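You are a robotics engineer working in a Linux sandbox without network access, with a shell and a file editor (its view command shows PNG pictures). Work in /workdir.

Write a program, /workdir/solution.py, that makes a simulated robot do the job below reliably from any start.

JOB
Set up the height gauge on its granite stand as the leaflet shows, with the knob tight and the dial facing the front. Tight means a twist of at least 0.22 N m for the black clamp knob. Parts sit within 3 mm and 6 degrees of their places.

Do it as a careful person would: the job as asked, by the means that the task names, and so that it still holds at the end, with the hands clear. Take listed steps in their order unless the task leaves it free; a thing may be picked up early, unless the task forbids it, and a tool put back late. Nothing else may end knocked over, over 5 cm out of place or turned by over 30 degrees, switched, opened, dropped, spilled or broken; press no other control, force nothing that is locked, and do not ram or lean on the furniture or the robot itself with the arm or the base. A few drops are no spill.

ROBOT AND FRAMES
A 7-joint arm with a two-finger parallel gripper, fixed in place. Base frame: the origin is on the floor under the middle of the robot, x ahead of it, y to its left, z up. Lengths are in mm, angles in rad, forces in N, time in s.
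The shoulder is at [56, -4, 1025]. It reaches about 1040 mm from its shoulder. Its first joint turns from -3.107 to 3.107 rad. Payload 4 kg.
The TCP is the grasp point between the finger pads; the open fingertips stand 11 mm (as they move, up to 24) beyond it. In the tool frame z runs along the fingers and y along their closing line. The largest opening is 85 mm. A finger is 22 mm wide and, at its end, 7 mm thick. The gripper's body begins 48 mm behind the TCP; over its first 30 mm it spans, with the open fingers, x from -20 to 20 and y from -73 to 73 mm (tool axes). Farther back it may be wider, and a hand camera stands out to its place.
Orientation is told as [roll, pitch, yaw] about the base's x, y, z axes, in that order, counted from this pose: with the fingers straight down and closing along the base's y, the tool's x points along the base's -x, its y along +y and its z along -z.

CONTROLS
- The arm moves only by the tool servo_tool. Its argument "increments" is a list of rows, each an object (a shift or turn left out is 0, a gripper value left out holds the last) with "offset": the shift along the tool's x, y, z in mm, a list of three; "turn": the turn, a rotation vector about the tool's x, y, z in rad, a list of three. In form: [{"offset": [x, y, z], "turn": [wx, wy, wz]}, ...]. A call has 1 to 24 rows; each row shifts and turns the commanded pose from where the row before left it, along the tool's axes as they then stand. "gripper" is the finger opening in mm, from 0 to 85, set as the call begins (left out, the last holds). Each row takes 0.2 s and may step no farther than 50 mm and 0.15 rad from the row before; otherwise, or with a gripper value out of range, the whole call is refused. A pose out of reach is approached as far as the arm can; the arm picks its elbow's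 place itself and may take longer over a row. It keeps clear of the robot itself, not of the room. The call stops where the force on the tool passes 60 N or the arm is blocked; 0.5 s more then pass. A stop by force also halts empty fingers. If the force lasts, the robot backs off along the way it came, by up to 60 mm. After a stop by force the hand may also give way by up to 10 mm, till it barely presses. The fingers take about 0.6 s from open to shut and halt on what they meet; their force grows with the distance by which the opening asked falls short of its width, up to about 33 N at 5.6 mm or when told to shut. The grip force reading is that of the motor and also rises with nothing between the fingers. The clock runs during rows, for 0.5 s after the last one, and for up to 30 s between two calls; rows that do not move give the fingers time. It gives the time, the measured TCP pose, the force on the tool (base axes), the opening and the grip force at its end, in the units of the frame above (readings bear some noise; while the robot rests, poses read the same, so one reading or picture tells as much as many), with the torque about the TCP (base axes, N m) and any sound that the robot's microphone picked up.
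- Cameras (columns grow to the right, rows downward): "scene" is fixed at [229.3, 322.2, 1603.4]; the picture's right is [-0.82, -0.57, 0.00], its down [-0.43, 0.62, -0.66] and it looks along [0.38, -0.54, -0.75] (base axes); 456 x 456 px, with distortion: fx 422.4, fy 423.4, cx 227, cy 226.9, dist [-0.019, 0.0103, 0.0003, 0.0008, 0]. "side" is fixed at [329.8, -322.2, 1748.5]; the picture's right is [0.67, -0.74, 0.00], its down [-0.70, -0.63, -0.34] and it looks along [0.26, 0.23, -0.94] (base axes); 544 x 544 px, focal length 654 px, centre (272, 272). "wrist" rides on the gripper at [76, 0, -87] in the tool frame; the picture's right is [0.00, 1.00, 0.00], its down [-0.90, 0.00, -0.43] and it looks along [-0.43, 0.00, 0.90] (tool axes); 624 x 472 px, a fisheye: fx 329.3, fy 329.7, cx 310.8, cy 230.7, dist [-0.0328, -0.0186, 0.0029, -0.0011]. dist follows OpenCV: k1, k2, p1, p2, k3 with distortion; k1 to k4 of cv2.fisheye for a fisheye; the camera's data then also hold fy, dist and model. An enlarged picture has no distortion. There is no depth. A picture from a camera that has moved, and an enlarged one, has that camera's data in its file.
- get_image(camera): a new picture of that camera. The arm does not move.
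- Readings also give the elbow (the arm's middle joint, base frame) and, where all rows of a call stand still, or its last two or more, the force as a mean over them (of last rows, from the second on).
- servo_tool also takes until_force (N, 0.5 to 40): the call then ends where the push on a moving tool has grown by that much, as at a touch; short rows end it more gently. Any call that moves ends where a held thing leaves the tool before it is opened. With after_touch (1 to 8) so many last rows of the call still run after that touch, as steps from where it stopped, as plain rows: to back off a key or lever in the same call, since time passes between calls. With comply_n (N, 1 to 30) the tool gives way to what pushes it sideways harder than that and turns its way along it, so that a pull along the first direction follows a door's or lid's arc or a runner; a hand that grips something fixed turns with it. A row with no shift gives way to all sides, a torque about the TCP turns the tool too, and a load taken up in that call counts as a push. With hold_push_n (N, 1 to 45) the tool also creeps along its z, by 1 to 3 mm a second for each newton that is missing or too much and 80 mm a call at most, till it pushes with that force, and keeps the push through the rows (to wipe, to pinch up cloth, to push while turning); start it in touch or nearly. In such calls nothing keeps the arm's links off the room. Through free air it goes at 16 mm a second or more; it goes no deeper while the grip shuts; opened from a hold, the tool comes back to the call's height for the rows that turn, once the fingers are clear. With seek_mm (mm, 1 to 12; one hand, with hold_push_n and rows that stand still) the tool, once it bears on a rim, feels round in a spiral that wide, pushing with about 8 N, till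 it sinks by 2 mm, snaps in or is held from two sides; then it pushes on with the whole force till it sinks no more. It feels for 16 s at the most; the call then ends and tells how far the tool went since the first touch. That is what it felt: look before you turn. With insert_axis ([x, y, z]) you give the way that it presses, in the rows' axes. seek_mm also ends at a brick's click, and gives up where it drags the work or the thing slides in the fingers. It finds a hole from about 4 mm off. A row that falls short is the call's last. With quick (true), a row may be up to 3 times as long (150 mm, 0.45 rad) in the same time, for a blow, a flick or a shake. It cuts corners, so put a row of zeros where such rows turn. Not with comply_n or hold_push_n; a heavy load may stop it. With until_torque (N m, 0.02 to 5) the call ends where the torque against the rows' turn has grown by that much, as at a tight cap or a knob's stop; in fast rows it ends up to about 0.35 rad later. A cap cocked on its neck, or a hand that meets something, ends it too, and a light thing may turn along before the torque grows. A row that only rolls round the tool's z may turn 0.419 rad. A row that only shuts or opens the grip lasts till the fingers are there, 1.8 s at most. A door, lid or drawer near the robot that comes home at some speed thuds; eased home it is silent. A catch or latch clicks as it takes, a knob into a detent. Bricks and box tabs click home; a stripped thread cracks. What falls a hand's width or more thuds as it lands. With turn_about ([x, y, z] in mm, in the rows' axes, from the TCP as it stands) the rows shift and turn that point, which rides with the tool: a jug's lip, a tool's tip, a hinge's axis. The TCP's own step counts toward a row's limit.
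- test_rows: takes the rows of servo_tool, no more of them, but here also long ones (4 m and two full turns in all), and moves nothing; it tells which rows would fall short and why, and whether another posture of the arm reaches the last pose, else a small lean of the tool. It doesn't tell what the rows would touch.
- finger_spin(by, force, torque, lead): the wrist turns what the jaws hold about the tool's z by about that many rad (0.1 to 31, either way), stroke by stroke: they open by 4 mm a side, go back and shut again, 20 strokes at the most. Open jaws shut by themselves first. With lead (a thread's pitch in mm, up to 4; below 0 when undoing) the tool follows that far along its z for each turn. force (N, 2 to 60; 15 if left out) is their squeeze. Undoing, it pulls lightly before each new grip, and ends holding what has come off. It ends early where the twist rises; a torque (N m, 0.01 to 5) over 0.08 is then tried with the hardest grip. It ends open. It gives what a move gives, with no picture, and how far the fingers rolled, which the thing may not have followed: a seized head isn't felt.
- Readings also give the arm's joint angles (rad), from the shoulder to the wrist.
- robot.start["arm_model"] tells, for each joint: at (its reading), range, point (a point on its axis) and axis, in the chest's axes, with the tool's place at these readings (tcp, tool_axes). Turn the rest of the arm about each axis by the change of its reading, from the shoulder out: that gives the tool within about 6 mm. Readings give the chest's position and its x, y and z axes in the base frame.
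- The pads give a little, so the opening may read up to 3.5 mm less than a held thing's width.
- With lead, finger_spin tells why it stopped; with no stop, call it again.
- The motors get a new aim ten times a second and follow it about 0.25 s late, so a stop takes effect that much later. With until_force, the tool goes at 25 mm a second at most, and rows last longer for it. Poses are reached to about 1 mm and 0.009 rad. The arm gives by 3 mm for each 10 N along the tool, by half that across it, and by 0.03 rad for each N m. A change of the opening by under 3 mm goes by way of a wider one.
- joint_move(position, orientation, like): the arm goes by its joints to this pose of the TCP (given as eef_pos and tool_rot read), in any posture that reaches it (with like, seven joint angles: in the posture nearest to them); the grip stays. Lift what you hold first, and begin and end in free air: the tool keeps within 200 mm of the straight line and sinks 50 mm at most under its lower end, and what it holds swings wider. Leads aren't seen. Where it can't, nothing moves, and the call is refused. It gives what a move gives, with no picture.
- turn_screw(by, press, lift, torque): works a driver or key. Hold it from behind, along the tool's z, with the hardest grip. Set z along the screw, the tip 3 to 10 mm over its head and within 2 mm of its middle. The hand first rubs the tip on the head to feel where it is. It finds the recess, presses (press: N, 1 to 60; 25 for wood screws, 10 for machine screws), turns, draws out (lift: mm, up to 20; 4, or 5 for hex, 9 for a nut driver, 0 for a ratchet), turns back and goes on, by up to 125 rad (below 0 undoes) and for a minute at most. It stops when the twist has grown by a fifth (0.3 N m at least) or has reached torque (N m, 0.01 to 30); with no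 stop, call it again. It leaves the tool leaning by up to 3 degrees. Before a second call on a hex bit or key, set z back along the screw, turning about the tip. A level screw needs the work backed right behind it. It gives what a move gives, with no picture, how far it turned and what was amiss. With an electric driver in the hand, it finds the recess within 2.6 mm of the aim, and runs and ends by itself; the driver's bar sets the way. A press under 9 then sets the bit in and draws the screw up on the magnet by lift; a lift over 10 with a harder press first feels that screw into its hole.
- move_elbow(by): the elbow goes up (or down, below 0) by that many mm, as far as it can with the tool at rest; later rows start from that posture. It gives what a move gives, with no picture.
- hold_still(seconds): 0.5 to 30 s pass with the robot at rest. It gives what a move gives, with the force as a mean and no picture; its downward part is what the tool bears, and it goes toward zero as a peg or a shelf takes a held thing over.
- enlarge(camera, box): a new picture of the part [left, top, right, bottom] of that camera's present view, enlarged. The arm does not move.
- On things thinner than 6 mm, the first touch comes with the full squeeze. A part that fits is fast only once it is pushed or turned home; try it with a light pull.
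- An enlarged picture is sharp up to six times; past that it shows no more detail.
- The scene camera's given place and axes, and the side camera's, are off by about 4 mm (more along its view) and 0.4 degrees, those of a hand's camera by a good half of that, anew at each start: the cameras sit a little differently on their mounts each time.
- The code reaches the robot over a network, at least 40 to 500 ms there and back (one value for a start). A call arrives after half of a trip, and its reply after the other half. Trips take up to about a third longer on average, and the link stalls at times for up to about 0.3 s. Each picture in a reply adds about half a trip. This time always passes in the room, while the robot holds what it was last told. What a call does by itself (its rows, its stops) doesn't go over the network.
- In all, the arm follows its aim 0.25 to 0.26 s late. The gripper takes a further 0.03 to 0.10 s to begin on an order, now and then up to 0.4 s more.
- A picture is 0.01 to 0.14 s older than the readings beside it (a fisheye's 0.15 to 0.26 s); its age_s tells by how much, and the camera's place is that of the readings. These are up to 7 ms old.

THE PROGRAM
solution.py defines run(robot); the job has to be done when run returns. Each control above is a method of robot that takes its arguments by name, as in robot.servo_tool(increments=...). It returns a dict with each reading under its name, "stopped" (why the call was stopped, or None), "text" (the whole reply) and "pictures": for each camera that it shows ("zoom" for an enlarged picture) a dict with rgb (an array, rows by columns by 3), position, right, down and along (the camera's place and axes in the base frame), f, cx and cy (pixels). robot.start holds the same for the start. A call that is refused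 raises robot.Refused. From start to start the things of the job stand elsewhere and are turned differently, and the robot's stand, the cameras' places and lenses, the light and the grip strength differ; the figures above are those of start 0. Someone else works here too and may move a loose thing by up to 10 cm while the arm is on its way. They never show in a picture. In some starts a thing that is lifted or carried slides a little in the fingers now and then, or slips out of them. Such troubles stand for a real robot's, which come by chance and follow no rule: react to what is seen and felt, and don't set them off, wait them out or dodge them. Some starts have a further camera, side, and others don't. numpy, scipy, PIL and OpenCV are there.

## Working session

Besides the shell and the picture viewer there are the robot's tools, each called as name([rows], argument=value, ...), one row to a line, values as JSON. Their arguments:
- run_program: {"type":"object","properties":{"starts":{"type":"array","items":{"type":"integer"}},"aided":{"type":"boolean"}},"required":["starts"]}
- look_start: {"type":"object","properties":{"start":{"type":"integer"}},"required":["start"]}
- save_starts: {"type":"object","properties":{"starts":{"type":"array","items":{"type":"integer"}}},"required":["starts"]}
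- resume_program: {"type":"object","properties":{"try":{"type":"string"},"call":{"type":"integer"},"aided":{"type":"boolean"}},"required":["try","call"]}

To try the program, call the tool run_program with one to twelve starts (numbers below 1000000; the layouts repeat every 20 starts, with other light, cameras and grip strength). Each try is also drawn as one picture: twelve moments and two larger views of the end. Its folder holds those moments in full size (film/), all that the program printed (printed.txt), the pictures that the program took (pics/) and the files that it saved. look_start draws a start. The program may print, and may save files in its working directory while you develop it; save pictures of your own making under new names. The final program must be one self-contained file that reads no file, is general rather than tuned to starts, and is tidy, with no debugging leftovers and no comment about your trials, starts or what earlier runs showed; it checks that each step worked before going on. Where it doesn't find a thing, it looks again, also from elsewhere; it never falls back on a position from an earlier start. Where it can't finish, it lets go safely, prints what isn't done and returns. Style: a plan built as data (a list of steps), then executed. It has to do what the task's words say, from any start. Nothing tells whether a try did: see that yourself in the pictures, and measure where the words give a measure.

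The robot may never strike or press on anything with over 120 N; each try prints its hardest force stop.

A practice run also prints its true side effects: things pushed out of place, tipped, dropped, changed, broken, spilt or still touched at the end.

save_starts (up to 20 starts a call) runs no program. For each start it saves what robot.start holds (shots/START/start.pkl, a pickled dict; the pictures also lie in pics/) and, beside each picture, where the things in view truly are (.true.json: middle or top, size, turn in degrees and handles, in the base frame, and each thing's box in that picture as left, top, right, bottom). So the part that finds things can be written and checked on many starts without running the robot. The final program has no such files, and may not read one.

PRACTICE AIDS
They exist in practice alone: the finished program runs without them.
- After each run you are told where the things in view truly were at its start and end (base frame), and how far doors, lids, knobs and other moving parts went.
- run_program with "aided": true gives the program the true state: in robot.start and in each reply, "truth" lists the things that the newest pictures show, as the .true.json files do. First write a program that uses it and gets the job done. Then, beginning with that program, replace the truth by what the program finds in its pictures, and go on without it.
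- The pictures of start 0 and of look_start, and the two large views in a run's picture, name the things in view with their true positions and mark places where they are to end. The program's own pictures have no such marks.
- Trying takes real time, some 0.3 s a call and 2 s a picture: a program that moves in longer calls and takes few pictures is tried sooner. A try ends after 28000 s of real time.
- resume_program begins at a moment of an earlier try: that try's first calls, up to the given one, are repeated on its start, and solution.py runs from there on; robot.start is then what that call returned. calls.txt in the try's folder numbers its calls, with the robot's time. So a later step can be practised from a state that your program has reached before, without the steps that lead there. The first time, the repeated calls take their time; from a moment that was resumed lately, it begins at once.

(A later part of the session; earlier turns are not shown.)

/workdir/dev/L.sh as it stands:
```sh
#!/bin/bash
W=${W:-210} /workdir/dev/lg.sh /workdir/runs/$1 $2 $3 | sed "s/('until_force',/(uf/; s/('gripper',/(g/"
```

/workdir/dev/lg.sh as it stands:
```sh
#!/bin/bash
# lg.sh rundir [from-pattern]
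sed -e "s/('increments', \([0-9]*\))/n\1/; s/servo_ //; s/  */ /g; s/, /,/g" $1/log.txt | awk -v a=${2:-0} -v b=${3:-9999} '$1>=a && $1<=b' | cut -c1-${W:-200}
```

View /workdir/pics/a.png

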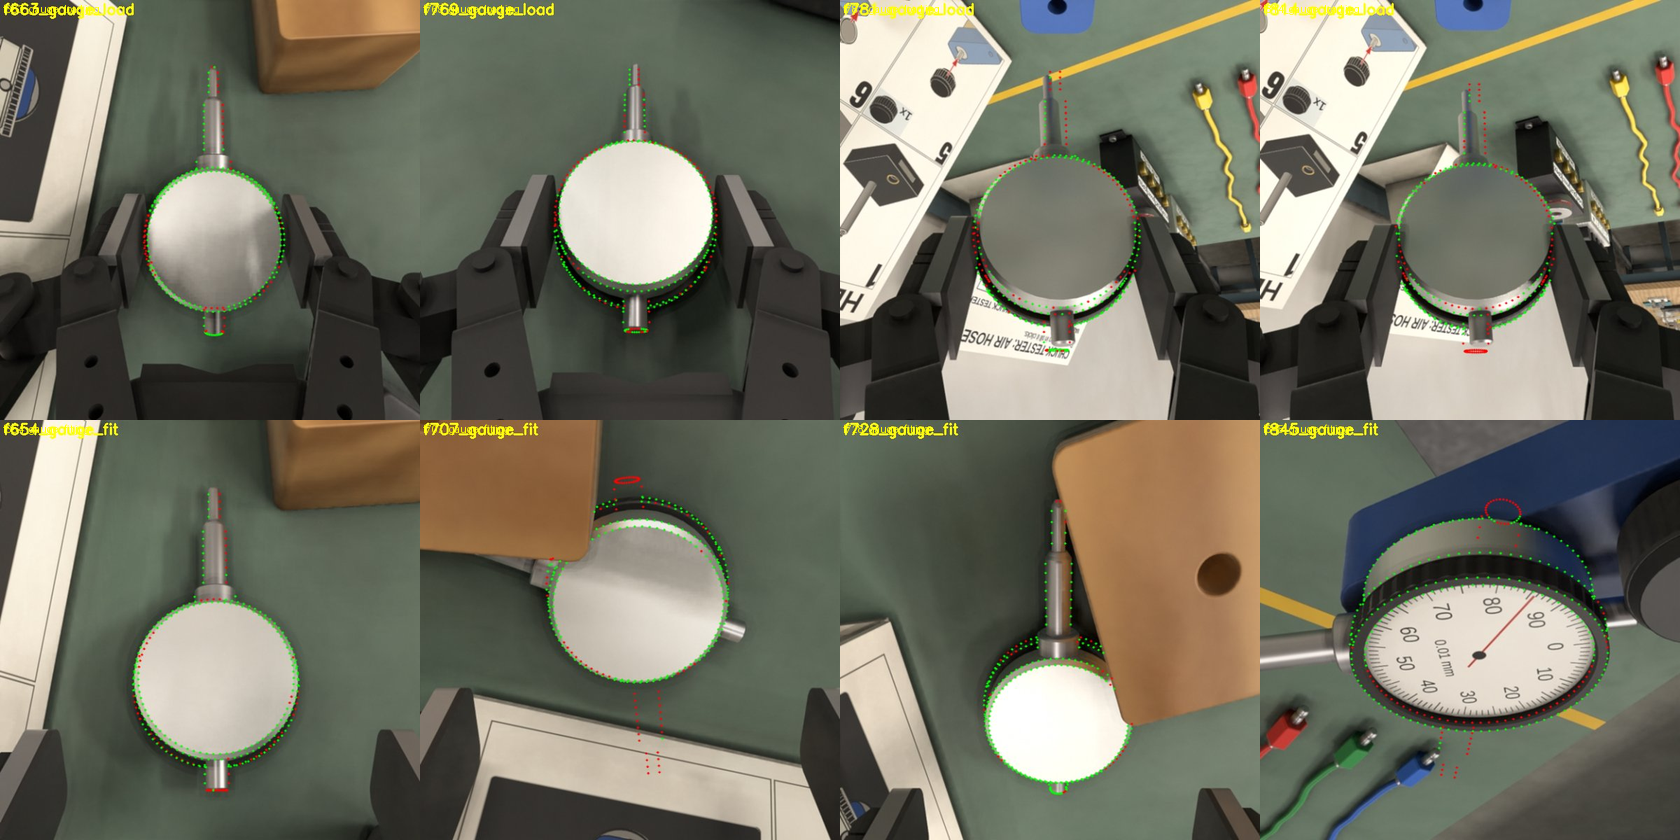

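```bash
cd /workdir && W=170 dev/L.sh 018_start40 904 912; W=170 dev/L.sh 018_start40 1005 1011 | grep -av "fit "; W=170 dev/L.sh 018_start52 66 76;  W=170 dev/L.sh 018_start52 102 110; W=170 dev/L.sh 018_start52 607 616
```

```text
904 1958.9 load 0.94 n 156 change [-0.25 -0.05 0.32] [-0. -0.27 0. ] [ 647.98 -103.33 972.8 ] yaw 102.2 tilt 0.6 | true [650.0,-103.0,974.0] 102.0 0
905 1958.9 fit granite stand 0.86 n 64 [ 648.55 -102.73 830.79] yaw 102.0 tilt 0.2 | true [650.0,-103.0,831.0] 102.0 0
905 1958.9 >> lower blue arm 44
906 1960.8 . n1 p [636.8,-105.8,986.8] F [1.0,0.6,-1.5] T [-0.01,0.02,0.02] w 34.2 
906 1960.8 settled in 1 from [ 4.15 -0.06 0.88] to [ 0.35 -0.56 -0.62] [0.1 0.23 0.22] aim off [-1.25 1.16 -0.3 ]
907 1964.1 . n13 (uf6) p [636.7,-105.0,938.7] F [0.5,-0.2,-1.9] T [0.03,0.04,0.01] w 34.2 
907 1964.1 settled in 0 from [ 0.25 0.24 -0.22] to [ 0.25 0.24 -0.22] [0.1 0.23 0.22] aim off [-1.15 0.36 -0.7 ]
908 1966.4 . n8 (uf6) p [637.1,-105.5,930.1] F [-1.0,-0.5,-1.2] T [0.02,0.08,-0.04] w 34.2 
909 1968.3 . n6 (uf6) p [637.0,-105.3,912.7] F [-0.3,0.9,4.0] T [0.04,0.11,-0.03] w 34.2 
909 1968.3 << lower False cpu 0.0
909 1968.3 >> lift
910 1971.2 . n11 (uf15) p [636.7,-106.0,953.0] F [-0.1,-0.7,-3.4] T [-0.01,0.01,0.02] w 34.2 
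910 1971.2 >> hover
911 1973.4 . n6 p [636.0,-104.6,987.5] F [-0.1,0.9,-2.6] T [-0.01,0.02,-0.03] w 34.2 
1005 2299.2 >> lower dial gauge 48
1006 2301.6 . n1 p [677.2,-93.3,1034.1] F [0.1,-0.3,-1.5] T [-0.03,0.02,0.04] w 18.4 
1006 2301.6 settled in 1 from [-0.45 1.44 -0.36] to [-0.4 0.77 -0.74] [ 0.47 0.09 -0.3 ] aim off [-0.23 0. 0.96]
1007 2304.2 . n9 (uf6) p [677.5,-92.6,999.1] F [-0.3,0.2,-1.1] T [0.03,-0.02,0.03] w 18.4 
1008 2305.1 . n1 p [677.2,-93.6,999.0] F [-0.2,-0.9,0.0] T [0.02,0.02,-0.02] w 18.4 
1008 2305.1 settled in 1 from [-0.23 1.62 -0.25] to [-0.15 -0.55 -0.31] [-0.2 -0.06 0.33] aim off [-0.28 -0.03 0.69]
1009 2307.4 . n8 (uf6) p [676.9,-93.7,991.4] F [-0.4,0.2,-1.8] T [0.01,-0.02,0.0] w 18.4 
1010 2309.1 . n10 (uf6) p [676.1,-93.4,983.4] F [-0.6,1.6,0.9] T [0.0,0.07,0.0] w 18.4 STOP
1010 2309.1 >> feel 4 10
1011 2313.8 . n2 ('hold_push_n',10) ('seek_mm',4) ('insert_axis',[-0.13756240488596266,-0.002971474848256675,0.9904886446089206]) p [678.2,-92.6,957.6] F [0.0,0.1,0.7] T 
1011 2313.8 TEXT {'the tool went since the first touch': [2.3,0.9,-25.9]} stopped in row 2: it sank and bears again,or is held from two sides; the commanded pose i
1011 2313.8 << lower True cpu 0.0
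1011 2313.8 >> release
 66 124.9 fit granite stand 0.93 n 118 [543.58 -42.44 829.9 ] yaw 154.5 tilt 0.0 | true [543.0,-42.0,831.0] 155.0 0
 66 124.9 >> hover
 67 127.4 . n4 p [556.8,-16.0,855.5] F [0.1,-0.3,-1.6] T [0.0,0.02,0.01] w 41.8 
 69 128.6 load 0.92 n 220 change [-0.01 -0.01 0.05] [0. 0.02 0. ] [556.72 -16.53 826.18] yaw 154.7 tilt 0.2 | true [557.0,-16.0,828.0] -25.0 0
 70 128.6 fit granite stand 0.97 n 129 [543.48 -42.76 829.9 ] yaw 154.6 tilt 0.1 | true [543.0,-42.0,831.0] 155.0 0
 70 128.6 >> lower round anvil 18
 70 128.6 settled in 0 from [-0.06 -0.19 -0.75] to [-0.06 -0.19 -0.75] [0. 0.22 0.13] aim off [-0. 0.53 0.72]
 71 132.1 . n9 (uf6) p [556.2,-14.8,820.1] F [0.3,-0.4,-2.2] T [0.0,0.02,0.03] w 41.8 
 72 133.0 . n1 p [556.4,-14.7,820.6] F [0.3,-0.5,-2.3] T [-0.01,0.0,0.0] w 41.8 
 73 133.8 . n1 p [556.8,-16.0,821.2] F [0.1,-0.1,-2.4] T [0.0,-0.02,0.01] w 41.8 
 73 133.8 settled in 2 from [-0.66 0.91 -0.65] to [-0.06 -0.29 0.45] [0. 0.22 0.13] aim off [ 0.56 -0.33 -0.09]
 74 136.0 . n8 (uf6) p [556.5,-16.3,817.9] F [0.1,0.4,-0.6] T [0.0,0.0,-0.04] w 41.8 STOP
 74 136.0 >> feel 4 10
 75 141.2 . n2 ('hold_push_n',10) ('seek_mm',4) ('insert_axis',[-0.0019999986666669333,0.0019999946666709335,0.9999960000053335]) p [556.7,-14.6,807.8] F [-0.7,-0.5,0.0] 
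 75 141.2 TEXT {'the tool went since the first touch': [0.1,1.8,-10.0]} stopped in row 2: it sank and bears again,or is held from two sides; the commanded pose i
 75 141.2 << lower True cpu 0.0
 75 141.2 >> release
 76 142.7 . n3 (g59.8) p [556.7,-14.6,807.8] F [-0.5,0.3,0.2] T [-0.02,0.01,0.01] w 60.1 
102 189.2 fit granite stand 0.82 n 102 [543.42 -42.33 829.77] yaw 154.7 tilt 0.1 | true [543.0,-42.0,831.0] 155.0 0
102 189.2 >> lower brass sleeve 152
102 189.2 settled in 0 from [-1.26 0.14 -0.04] to [-1.26 0.14 -0.04] [ 0.31 -0.07 0.27] aim off [1.21 0.35 0.28]
103 193.5 . n13 (uf6) p [528.4,-73.9,1012.5] F [0.1,-0.8,-3.4] T [-0.03,0.03,-0.02] w 31.8 
104 194.4 . n1 p [528.6,-75.3,1012.1] F [0.3,-0.2,-5.6] T [-0.01,0.01,-0.02] w 31.8 
105 195.2 . n1 p [528.6,-75.1,1012.2] F [-0.1,0.0,-4.2] T [-0.01,0.01,0.03] w 31.8 
106 196.1 . n1 p [529.4,-73.8,1011.8] F [-0.7,0.1,-3.8] T [-0.01,0.01,0.02] w 31.8 
107 197.0 . n1 p [529.8,-74.9,1012.7] F [-1.1,-1.0,-4.1] T [-0.01,0.03,0.0] w 31.8 
107 197.0 settled in 4 from [-0.95 0.85 0.46] to [ 0.45 -0.15 0.66] [ 0.31 -0.07 -0.25] aim off [ 0.72 0.21 -0.63]
108 199.3 . n8 (uf6) p [529.2,-74.8,1004.5] F [0.0,0.4,-3.8] T [0.02,-0.02,0.0] w 31.8 
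109 202.2 . n24 (uf6) p [529.1,-74.6,960.1] F [-0.4,2.4,-3.6] T [0.09,0.0,-0.02] w 31.8 STOP
109 202.2 >> feel 4 10
110 211.1 . n2 ('hold_push_n',10) ('seek_mm',4) ('insert_axis',[0.008999878500492074,0.0049997766689033225,0.9999470008056616]) p [528.2,-72.6,880.2] F [0.7,0.4,-4.0] T [
110 211.1 TEXT {'the tool went since the first touch': [-1.1,1.5,-76.8]} 
110 211.1 << lower True cpu 0.0
110 211.1 >> release
607 1288.2 . n13 p [529.9,-74.1,986.8] F [-0.3,0.9,0.1] T [0.01,0.02,-0.02] w 33.7 
609 1289.4 load 0.91 n 118 change [-0.13 -0.05 0.22] [-0. -0.02 0. ] [529.08 -74.45 969.61] yaw 154.4 tilt 0.2 | true [529.0,-74.0,971.0] -65.0 0
610 1289.4 fit granite stand 0.98 n 80 [543.26 -42.66 829.05] yaw 154.5 tilt 0.0 | true [543.0,-42.0,831.0] 155.0 0
610 1289.4 >> lower black knob 12
610 1289.4 settled in 0 from [0.33 0.32 0.8 ] to [0.33 0.32 0.8 ] [ 0.22 0.12 -0.14] aim off [-0.5 -0.05 -0.93]
611 1292.8 . n9 (uf6) p [530.1,-74.6,950.5] F [0.2,1.5,-0.3] T [0.0,0.0,0.02] w 33.7 
612 1293.8 . n1 p [529.4,-74.9,950.7] F [-0.6,0.2,-0.9] T [0.0,-0.05,-0.01] w 33.7 
612 1293.8 settled in 1 from [ 0.57 0.13 -0.4 ] to [-0.13 -0.17 -0.2 ] [ 0.24 0.23 -0.14] aim off [-0.39 0.39 0.27]
613 1296.2 . n8 (uf6) p [529.7,-74.9,947.5] F [-0.5,0.0,-0.6] T [0.01,0.04,0.04] w 33.7 STOP
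613 1296.2 >> feel 4 10
614 1303.6 . n2 ('hold_push_n',10) ('seek_mm',4) ('insert_axis',[-0.0019999986666669337,0.002999989500013025,0.9999935000130417]) p [528.0,-76.2,944.0] F [0.7,-1.3,0.0] T
614 1303.6 TEXT {'the tool went since the first touch': [-1.4,-2.0,0.1]} stopped in row 2: it sank and bears again,or is held from two sides; the commanded pose i
614 1303.6 << lower True cpu 0.0
615 1326.7 . finger ('by',6) ('force',25) ('torque',0.32) ('lead',1.25) p [528.0,-76.2,942.1] F [-0.6,0.6,-0.6] T [0.0,0.0,0.04] w 50.1 
615 1326.7 TEXT {'fingers rolled': 6.004,'strokes': 3} 
615 1326.7 >> release
616 1328.2 . n3 (g68.1) p [528.0,-76.2,942.1] F [-0.1,0.5,0.3] T [0.02,0.01,-0.01] w 68.4 
```

```bash
cd /workdir; ls; wc -l src/*; cat build.sh
```

```text
__pycache__
build.sh
dev
pics
runs
shots
solution.py
src
src_017
start0
  184 src/a_geometry.py
  182 src/b_things.py
  344 src/c_vision.py
  361 src/d_motion.py
  105 src/e_grips.py
  479 src/f_job.py
 1655 total
#!/bin/bash
# ./build.sh [final|dump]
cd /workdir
cat src/a_geometry.py src/b_things.py src/c_vision.py src/d_motion.py src/e_grips.py src/f_job.py > solution.py
if [ "$1" != final ]; then cat dev/debug.py >> solution.py; fi
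if [ "$1" = dump ]; then echo "_S['dump'] = True" >> solution.py; fi
python -m py_compile solution.py && wc -l solution.py
```

```bash
cd /workdir; cat src/a_geometry.py src/b_things.py
```

```text
"""Sets up the height gauge on its granite stand, in the order of the leaflet.

The parts are found with the hand camera: coarsely by their colours, finely by
fitting their edges.  Grips and paths are chosen against a simple model of the
hand, the arm's reach and the things on the bench.  Lengths are in mm, angles
in rad; a pose is a 4 x 4 matrix in the robot's base frame.
"""
import contextlib
import copy
import functools
import itertools
from collections import namedtuple

import cv2
import numpy as np
from scipy.optimize import least_squares
from scipy.spatial.transform import Rotation

PI = np.pi
X, Y, UP = np.eye(3)
HERE = np.eye(4)


# ---------------------------------------------------------------- geometry

def unit(v):
    return v / np.maximum(np.linalg.norm(v, axis=-1, keepdims=True), 1e-12)


def wrap(angle):
    return (angle + PI) % (2 * PI) - PI


def frame(origin=(0, 0, 0), axes=HERE[:3, :3]):
    pose = np.eye(4)
    pose[:3, :3], pose[:3, 3] = axes, origin
    return pose


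def shift(x=0.0, y=0.0, z=0.0):
    return frame((x, y, z))


def turn(vector, about=(0, 0, 0)):
    """A turn by a rotation vector about a point."""
    axes = Rotation.from_rotvec(vector).as_matrix()
    return frame(about - axes @ about, axes)


def raised(pose, height):
    return shift(z=height) @ pose


def backed(pose, distance):
    return pose @ shift(z=-distance)


def inverse(pose):
    return frame(-pose[:3, :3].T @ pose[:3, 3], pose[:3, :3].T)


def place(pose, points):
    return points @ pose[:3, :3].T + pose[:3, 3]


def rotation_vector(pose):
    return Rotation.from_matrix(pose[:3, :3]).as_rotvec()


def twist(six):
    """The pose made of a shift and a rotation vector."""
    return frame(six[:3]) @ turn(six[3:])


def apart(a, b):
    """The distance and the angle between two poses."""
    step = inverse(a) @ b
    return np.linalg.norm(step[:3, 3]), np.linalg.norm(rotation_vector(step))


def swing(a, b):
    """The shortest rotation vector that takes direction a to direction b."""
    axis = np.cross(a, b)
    return unit(axis) * np.arctan2(np.linalg.norm(axis), a @ b)


def ramp(value, low, high):
    return np.clip((value - low) / (high - low), 0, 1)


class Solid:
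    """A box, or a cylinder along the z of its own frame."""

    def __init__(self, pose, half, is_round, paint=None):
        self.pose, self.half = pose, np.asarray(half, float)
        self.is_round, self.paint = is_round, paint

    def moved(self, pose):
        return Solid(pose @ self.pose, self.half, self.is_round, self.paint)

    def local(self, points):
        return (points - self.pose[:3, 3]) @ self.pose[:3, :3]

    def distance(self, points):
        """The signed distance of points from the surface."""
        p = self.local(points)
        if self.is_round:
            over = np.c_[np.hypot(p[:, 0], p[:, 1]), np.abs(p[:, 2])] - self.half[1:]
        else:
            over = np.abs(p) - self.half
        return np.linalg.norm(np.maximum(over, 0), axis=1) + np.minimum(over.max(1), 0)

    def depth(self, eye, rays, shrink=0.0):
        """How far unit rays from the eye go till they meet it; infinite where they miss."""
        start, rays = self.local(eye), rays @ self.pose[:3, :3]
        rays = np.where(np.abs(rays) < 1e-9, 1e-9, rays)
        half = np.maximum(self.half - shrink, 1e-3)
        a, b = (-half - start) / rays, (half - start) / rays
        near, far = np.minimum(a, b).max(1), np.maximum(a, b).min(1)
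        if self.is_round:
            square = (rays[:, :2] ** 2).sum(1)
            middle = -(rays[:, :2] @ start[:2]) / square
            chord = middle ** 2 - (start[:2] @ start[:2] - half[0] ** 2) / square
            root = np.sqrt(np.maximum(chord, 0))
            near = np.maximum(near, middle - root)
            far = np.where(chord > 0, np.minimum(far, middle + root), -np.inf)
        return np.where((near < far) & (near > 0), near, np.inf)

    def skin(self, spacing):
        """Points spread over the surface."""
        ticks = [np.linspace(-h, h, int(np.ceil(2 * h / spacing)) + 1) for h in self.half]
        grid = np.stack(np.meshgrid(*ticks), -1).reshape(-1, 3)
        grid = grid[(np.abs(grid) > self.half - 1e-6).any(1)]
        if self.is_round:
            grid[:, :2] = unit(grid[:, :2]) * np.abs(grid[:, :2]).max(1, keepdims=True)
        return place(self.pose, grid)

    def outline(self, eye):
        """The two lines along which the eye sees a cylinder end."""
        across = self.local(eye) * [1, 1, 0]
        radius, length = self.half[1:]
        near = min(radius / max(np.linalg.norm(across), 1e-6), 0.99)
        curves = []
        for side in (-1, 1):
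            foot = radius * (near * unit(across)
                             + side * np.sqrt(1 - near ** 2) * np.cross(UP, unit(across)))
            curves.append(line(foot - UP * length * 0.85, foot + UP * length * 0.85, self.pose))
        return curves


def box(xs, ys, zs, paint=None):
    spans = np.array([xs, ys, zs], float)
    return Solid(frame(spans.mean(1)), np.ptp(spans, axis=1) / 2, False, paint)


def rod(radius, z0, z1, paint=None, at=HERE):
    return Solid(at @ shift(z=(z0 + z1) / 2), (radius, radius, abs(z1 - z0) / 2), True, paint)


def line(a, b, at=HERE, spacing=2.5):
    """A curve is an array of rows: point, tangent, and which side is the brighter (or 0)."""
    a, b = place(at, np.array([a, b], float))
    count = max(2, int(np.linalg.norm(b - a) / spacing))
    steps = (np.arange(count)[:, None] + 0.5) / count
    return np.c_[a + steps * (b - a), np.tile(unit(b - a), (count, 1)), np.zeros(count)]


def arc(radius, z, at=HERE, span=(0, 2 * PI), bright=0, spacing=2.0):
    """bright is 1 where the inside of the arc is the brighter side, -1 for the outside."""
    count = max(4, int(max(radius, 6) * (span[1] - span[0]) / spacing))
    angles = span[0] + (span[1] - span[0]) * (np.arange(count) + 0.5) / count
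    out = np.c_[np.cos(angles), np.sin(angles), np.zeros(count)]
    return np.c_[place(at, radius * out + UP * z), np.cross(UP, out) @ at[:3, :3].T,
                 np.full(count, bright)]


def box_edges(xs, ys, zs, corner, spacing=2.5):
    """The level edges of a box whose upright edges are rounded."""
    curves = []
    for z in zs:
        curves += [line((xs[0] + corner, y, z), (xs[1] - corner, y, z), spacing=spacing) for y in ys]
        curves += [line((x, ys[0] + corner, z), (x, ys[1] - corner, z), spacing=spacing) for x in xs]
    return curves


# ---------------------------------------------------------------- the things

class Thing:
    """The shape of a thing, in its own frame.

    solids stand for its bulk, marks are holes and patches on them, curves are
    its edges, and the cylinders in outlined show an outline too.  rests are the
    ways it can lie, each as (turn, number of headings that look different[,
    height of the origin]).  twin turns it over into its own shape.  paint is the
    colour to look for.  A grip is (frame with y along the closing line, width,
    bites); a bite tells how far the fingertips pass the frame's origin, and how far
    to the side of it the middle of the pads lies.
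    """

    def __init__(self, name, solids, curves, rests, paint, marks=(), outlined=(), grips=(), twin=None):
        self.name, self.solids, self.marks = name, solids, list(marks)
        self.curves, self.outlined = np.vstack(curves), [solids[i] for i in outlined]
        self.paint, self.grips, self.twins = paint, grips, [HERE] + ([] if twin is None else [twin])
        self.is_round = rests[0][1] == 1
        self.skin = np.vstack([solid.skin(5) for solid in solids])
        self.middle = (self.skin.min(0) + self.skin.max(0)) / 2
        self.radius = np.linalg.norm(self.skin - self.middle, axis=1).max()
        self.rests = [(shift(z=height[0]) @ turn(vector) if height else self.on(turn(vector), 0), headings)
                      for vector, headings, *height in rests]

    def on(self, pose, floor):
        """The pose, raised or lowered till the thing touches the floor."""
        return raised(pose, floor - place(pose, self.skin)[:, 2].min())

    def carrying(self, parts):
        """The thing with parts on it, each given with its pose."""
        whole = copy.copy(self)
        for part, pose in parts:
            curves = np.c_[place(pose, part.curves[:, :3]), part.curves[:, 3:6] @ pose[:3, :3].T, part.curves[:, 6]]
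            whole.curves, whole.solids = np.vstack([whole.curves, curves]), whole.solids + part.at(pose)
        return whole

    def at(self, pose):
        return [solid.moved(pose) for solid in self.solids]

    def centre(self, pose):
        return place(pose, self.middle)

    def tidied(self, pose):
        """The same shape in the same place: the right way up and, if round, with its y level."""
        pose = max((pose @ twin for twin in self.twins), key=lambda twin: twin[2, 2])
        return pose @ turn(UP * np.arctan2(-pose[2, 1], -pose[2, 0])) if self.is_round else pose

    def alike(self, pose, model):
        """The same shape in the same place, with its frame turned as nearly as can be like a model."""
        pose = min((pose @ twin for twin in self.twins), key=lambda twin: -twin[:3, 2] @ model[:3, 2])
        step = inverse(pose) @ model
        spin = np.arctan2(step[1, 0] - step[0, 1], step[0, 0] + step[1, 1])
        return pose @ turn(UP * spin) if self.is_round else pose

    def laid(self, pose, floor):
        """The way to rest on a floor that is nearest to a pose."""
        pose = self.tidied(pose)
        rest, pose = max(((rest, pose @ twin) for rest, _ in self.rests for twin in self.twins),
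                         key=lambda pair: pair[0][2, :3] @ pair[1][2, :3])
        pose = turn(swing(pose[:3, :3] @ rest[2, :3], UP), self.centre(pose)) @ pose
        return raised(pose, floor + rest[2, 3] - pose[2, 3])

    def edges(self, pose, eye):
        """Points, tangents and bright sides of the edges that the thing itself leaves in sight."""
        eye = place(inverse(pose), eye)
        curves = np.vstack([self.curves] + [c for s in self.outlined for c in s.outline(eye)])
        curves = curves[in_sight(curves[:, :3], eye, self.solids)]
        return place(pose, curves[:, :3]), curves[:, 3:6] @ pose[:3, :3].T, curves[:, 6]


def in_sight(points, eye, solids, shrink=0.7):
    reach = np.linalg.norm(points - eye, axis=1)
    rays = (points - eye) / reach[:, None]
    seen = np.ones(len(points), bool)
    for solid in solids:
        seen &= solid.depth(eye, rays, shrink) > reach
    return seen


def round_rests(lean):
    """A mushroom stands on its stalk, on its head or on its rim, or leans on stalk and rim."""
    return [(UP * 0, 1), (Y * PI, 1), (Y * PI / 2, 24), (Y * lean, 24)]


SOCKET, COLUMN, DIAL_HOLE = shift(y=-30), shift(y=35), shift(y=-65)
D_ARC = (PI - 0.6, 2 * PI + 0.6)
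CORNERS = [(2.3, -8.7), (2.3, 8.7)]  # bites that let a leaning hand grip close to the bench
FACING = turn(X * PI / 2)  # z points out of the dial's face

STAND = Thing(
    "granite stand",
    [box((-75, 75), (-65, 65), (0, 38), "stone"), rod(10, 38, 168.7, at=COLUMN), rod(4, 168.7, 182, at=COLUMN)],
    box_edges((-74.6, 74.6), (-64.6, 64.6), [37.4], 6, spacing=5)
    + [arc(16.05, 37.9, SOCKET, bright=1), arc(12.3, 37.9, SOCKET, bright=-1),
       arc(9.75, 168.7, COLUMN, D_ARC, spacing=1), arc(3, 182, COLUMN, spacing=1.5)],
    rests=[(UP * 0, 36)], paint="stone",
    marks=[rod(16, 37, 38.2, "brass", SOCKET), rod(12.5, 37, 38.4, "dark", SOCKET)])

ANVIL = Thing(
    "round anvil",
    [rod(21, 10, 24), rod(12, 0, 10)],
    [arc(20.4, 24), arc(20.9, 10.3), arc(11.4, 0.2)]
    + [arc(radius + side * 0.38, 24, bright=-side, spacing=3) for radius in (6, 11, 16) for side in (-1, 1)],
    rests=round_rests(0.73), paint="steel", outlined=[0, 1],
    marks=[rod(20.6, 9.9, 24.1, "steel"), rod(11.4, -0.1, 1, "steel")],
    grips=[(shift(z=18), 42, [(5.5, 0), (3, 0)] + CORNERS)])

SLEEVE = Thing(
    "brass sleeve",
    [rod(16, 0, 108, "brass")],
    [arc(radius, z, spacing=1.5) for radius in (15.75, 11.6) for z in (0, 108)],
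    rests=[(UP * 0, 1), (Y * PI / 2, 36)], paint="brass", outlined=[0],
    marks=[rod(11, -0.1, 108.1)], twin=turn(Y * PI, UP * 54),
    grips=[(shift(z=z), 32, [(8, 0), (3, 0)]) for z in (86, 62)])

ARM = Thing(
    "blue arm",
    [box((-17, 17), (-81, 19), (0, 24), "blue")],
    box_edges((-16.95, 16.95), (-81.1, 18.9), [0.2, 23.8], 8)
    + [curve for z in (0, 24) for curve in
       (arc(10.43, z, span=D_ARC, spacing=1), line((-6, 7.37, z), (6, 7.37, z), spacing=1),
        arc(4.33, z, DIAL_HOLE, spacing=1.2))],
    rests=[(UP * 0, 36), (Y * PI / 2, 36)], paint="blue",
    marks=[rod(9.5, -0.1, 24.1, "hole", shift(y=-1)), rod(4.4, -0.1, 24.1, "hole", DIAL_HOLE)],
    grips=[(shift(y=y, z=12) @ roll @ turn(UP * side * PI / 2), width, [(8, 0), (5, 0), (2, 0)]) for side in (-1, 1)
           for y, roll, width in ((-18, HERE, 34), (-50, HERE, 34), (-31, shift(x=10) @ turn(Y * PI / 2), 24))],
    twin=turn(Y * PI, UP * 12))

KNOB = Thing(
    "black knob",
    [rod(17, 6, 19, "dark"), rod(14.5, 19, 22, "dark"), rod(11.5, 0, 6, "dark")],
    [arc(14.4, 22), arc(16.75, 19.1), arc(17, 6.3), arc(11.5, 0)],
    rests=round_rests(0.76), paint="dark", outlined=[0],
    grips=[(shift(z=12), 34, [(7, 0), (4, 0)] + CORNERS)])

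DIAL = Thing(
    "dial gauge",
    [rod(28, 3.8, 9.8, "dark", FACING), rod(26, -8.6, 3.8, "steel", FACING), rod(3.8, 25, 35),
     rod(7, -31.5, -25), rod(4, -57.5, -31.5), rod(2, -71.5, -57.5)],
    [arc(27.5, 10, FACING), arc(27.9, 3.9, FACING), arc(26, -7.5, FACING), arc(24.45, -9, FACING),
     arc(24.7, 9.3, FACING, bright=1), arc(3.3, 35, spacing=1.2), line((-1, 0, -71.5), (1, 0, -71.5), spacing=1)],
    rests=[(UP * 0, 36, 79.5), (X * PI / 2, 36), (-X * PI / 2, 36), (Y * 1.19, 36), (-Y * 1.19, 36),
           (UP * 0, 36, 31.5)],
    paint="shiny", outlined=[0, 1, 2, 3, 4, 5],
    marks=[rod(24.6, 9, 9.9, "steel", FACING), rod(3, -70, -26, "shiny")],
    grips=[(shift(z=4) @ turn(UP * heading), 19, [(12, 0), (6, 0)]) for heading in (0, PI)]
    + [(shift(y=-5) @ turn(UP * side * PI / 2), 56, [(9, 0), (6, 0), (3, 0)] + CORNERS) for side in (-1, 1)])

HOLDER = Thing(
    "gauge holder",
    [box((-35, 35), (-30, 30), (0, 48), "wood")],
    box_edges((-35, 35), (-30, 30), [0.3, 47.8], 6),
    rests=[(UP * 0, 36)], paint="wood", marks=[rod(5, 47, 48.1)])

TILE = Thing(
    "anvil holder",
    [box((-28, 28), (-28, 28), (0, 14), "steel")],
    box_edges((-27.7, 27.7), (-27.7, 27.7), [13.8], 6),
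    rests=[(UP * 0, 24)], paint="steel", marks=[rod(13, 13, 14.1)])


def fingertip(opening):
    """How far the fingertips stand beyond the TCP."""
    return np.sqrt(57.15 ** 2 - (opening / 2 - 5.5) ** 2) - 33


def finger_solids(opening):
    """The fingers and the palm, in the tool's frame."""
    tip, inner = fingertip(opening), opening / 2
    solids = [box((-17, 17), (-42, 42), (-98, -48))]
    for side in (-1, 1):
        for x, y0, y1, z0, z1 in ((11, 0, 7, -8, 0), (11, 0, 13.5, -40, -6), (18, 1, 31, -52, -34)):
            solids.append(box((-x, x), (side * (inner + y0), side * (inner + y1)), (tip + z0, tip + z1)))
        solids.append(box((-20, 20), (side * max(0.6 * inner + 3, 8), side * (60 + 0.3 * inner)), (-90, tip - 50)))
    return solids


WRIST_SOLIDS = [rod(39, -265, -97), rod(52, -360, -265), box((-56, -30), (-17, 17), (-115, -78)),
                box((35, 96), (-14, 14), (-122, -82)), box((30, 75), (-47, 47), (-166, -138))]
```

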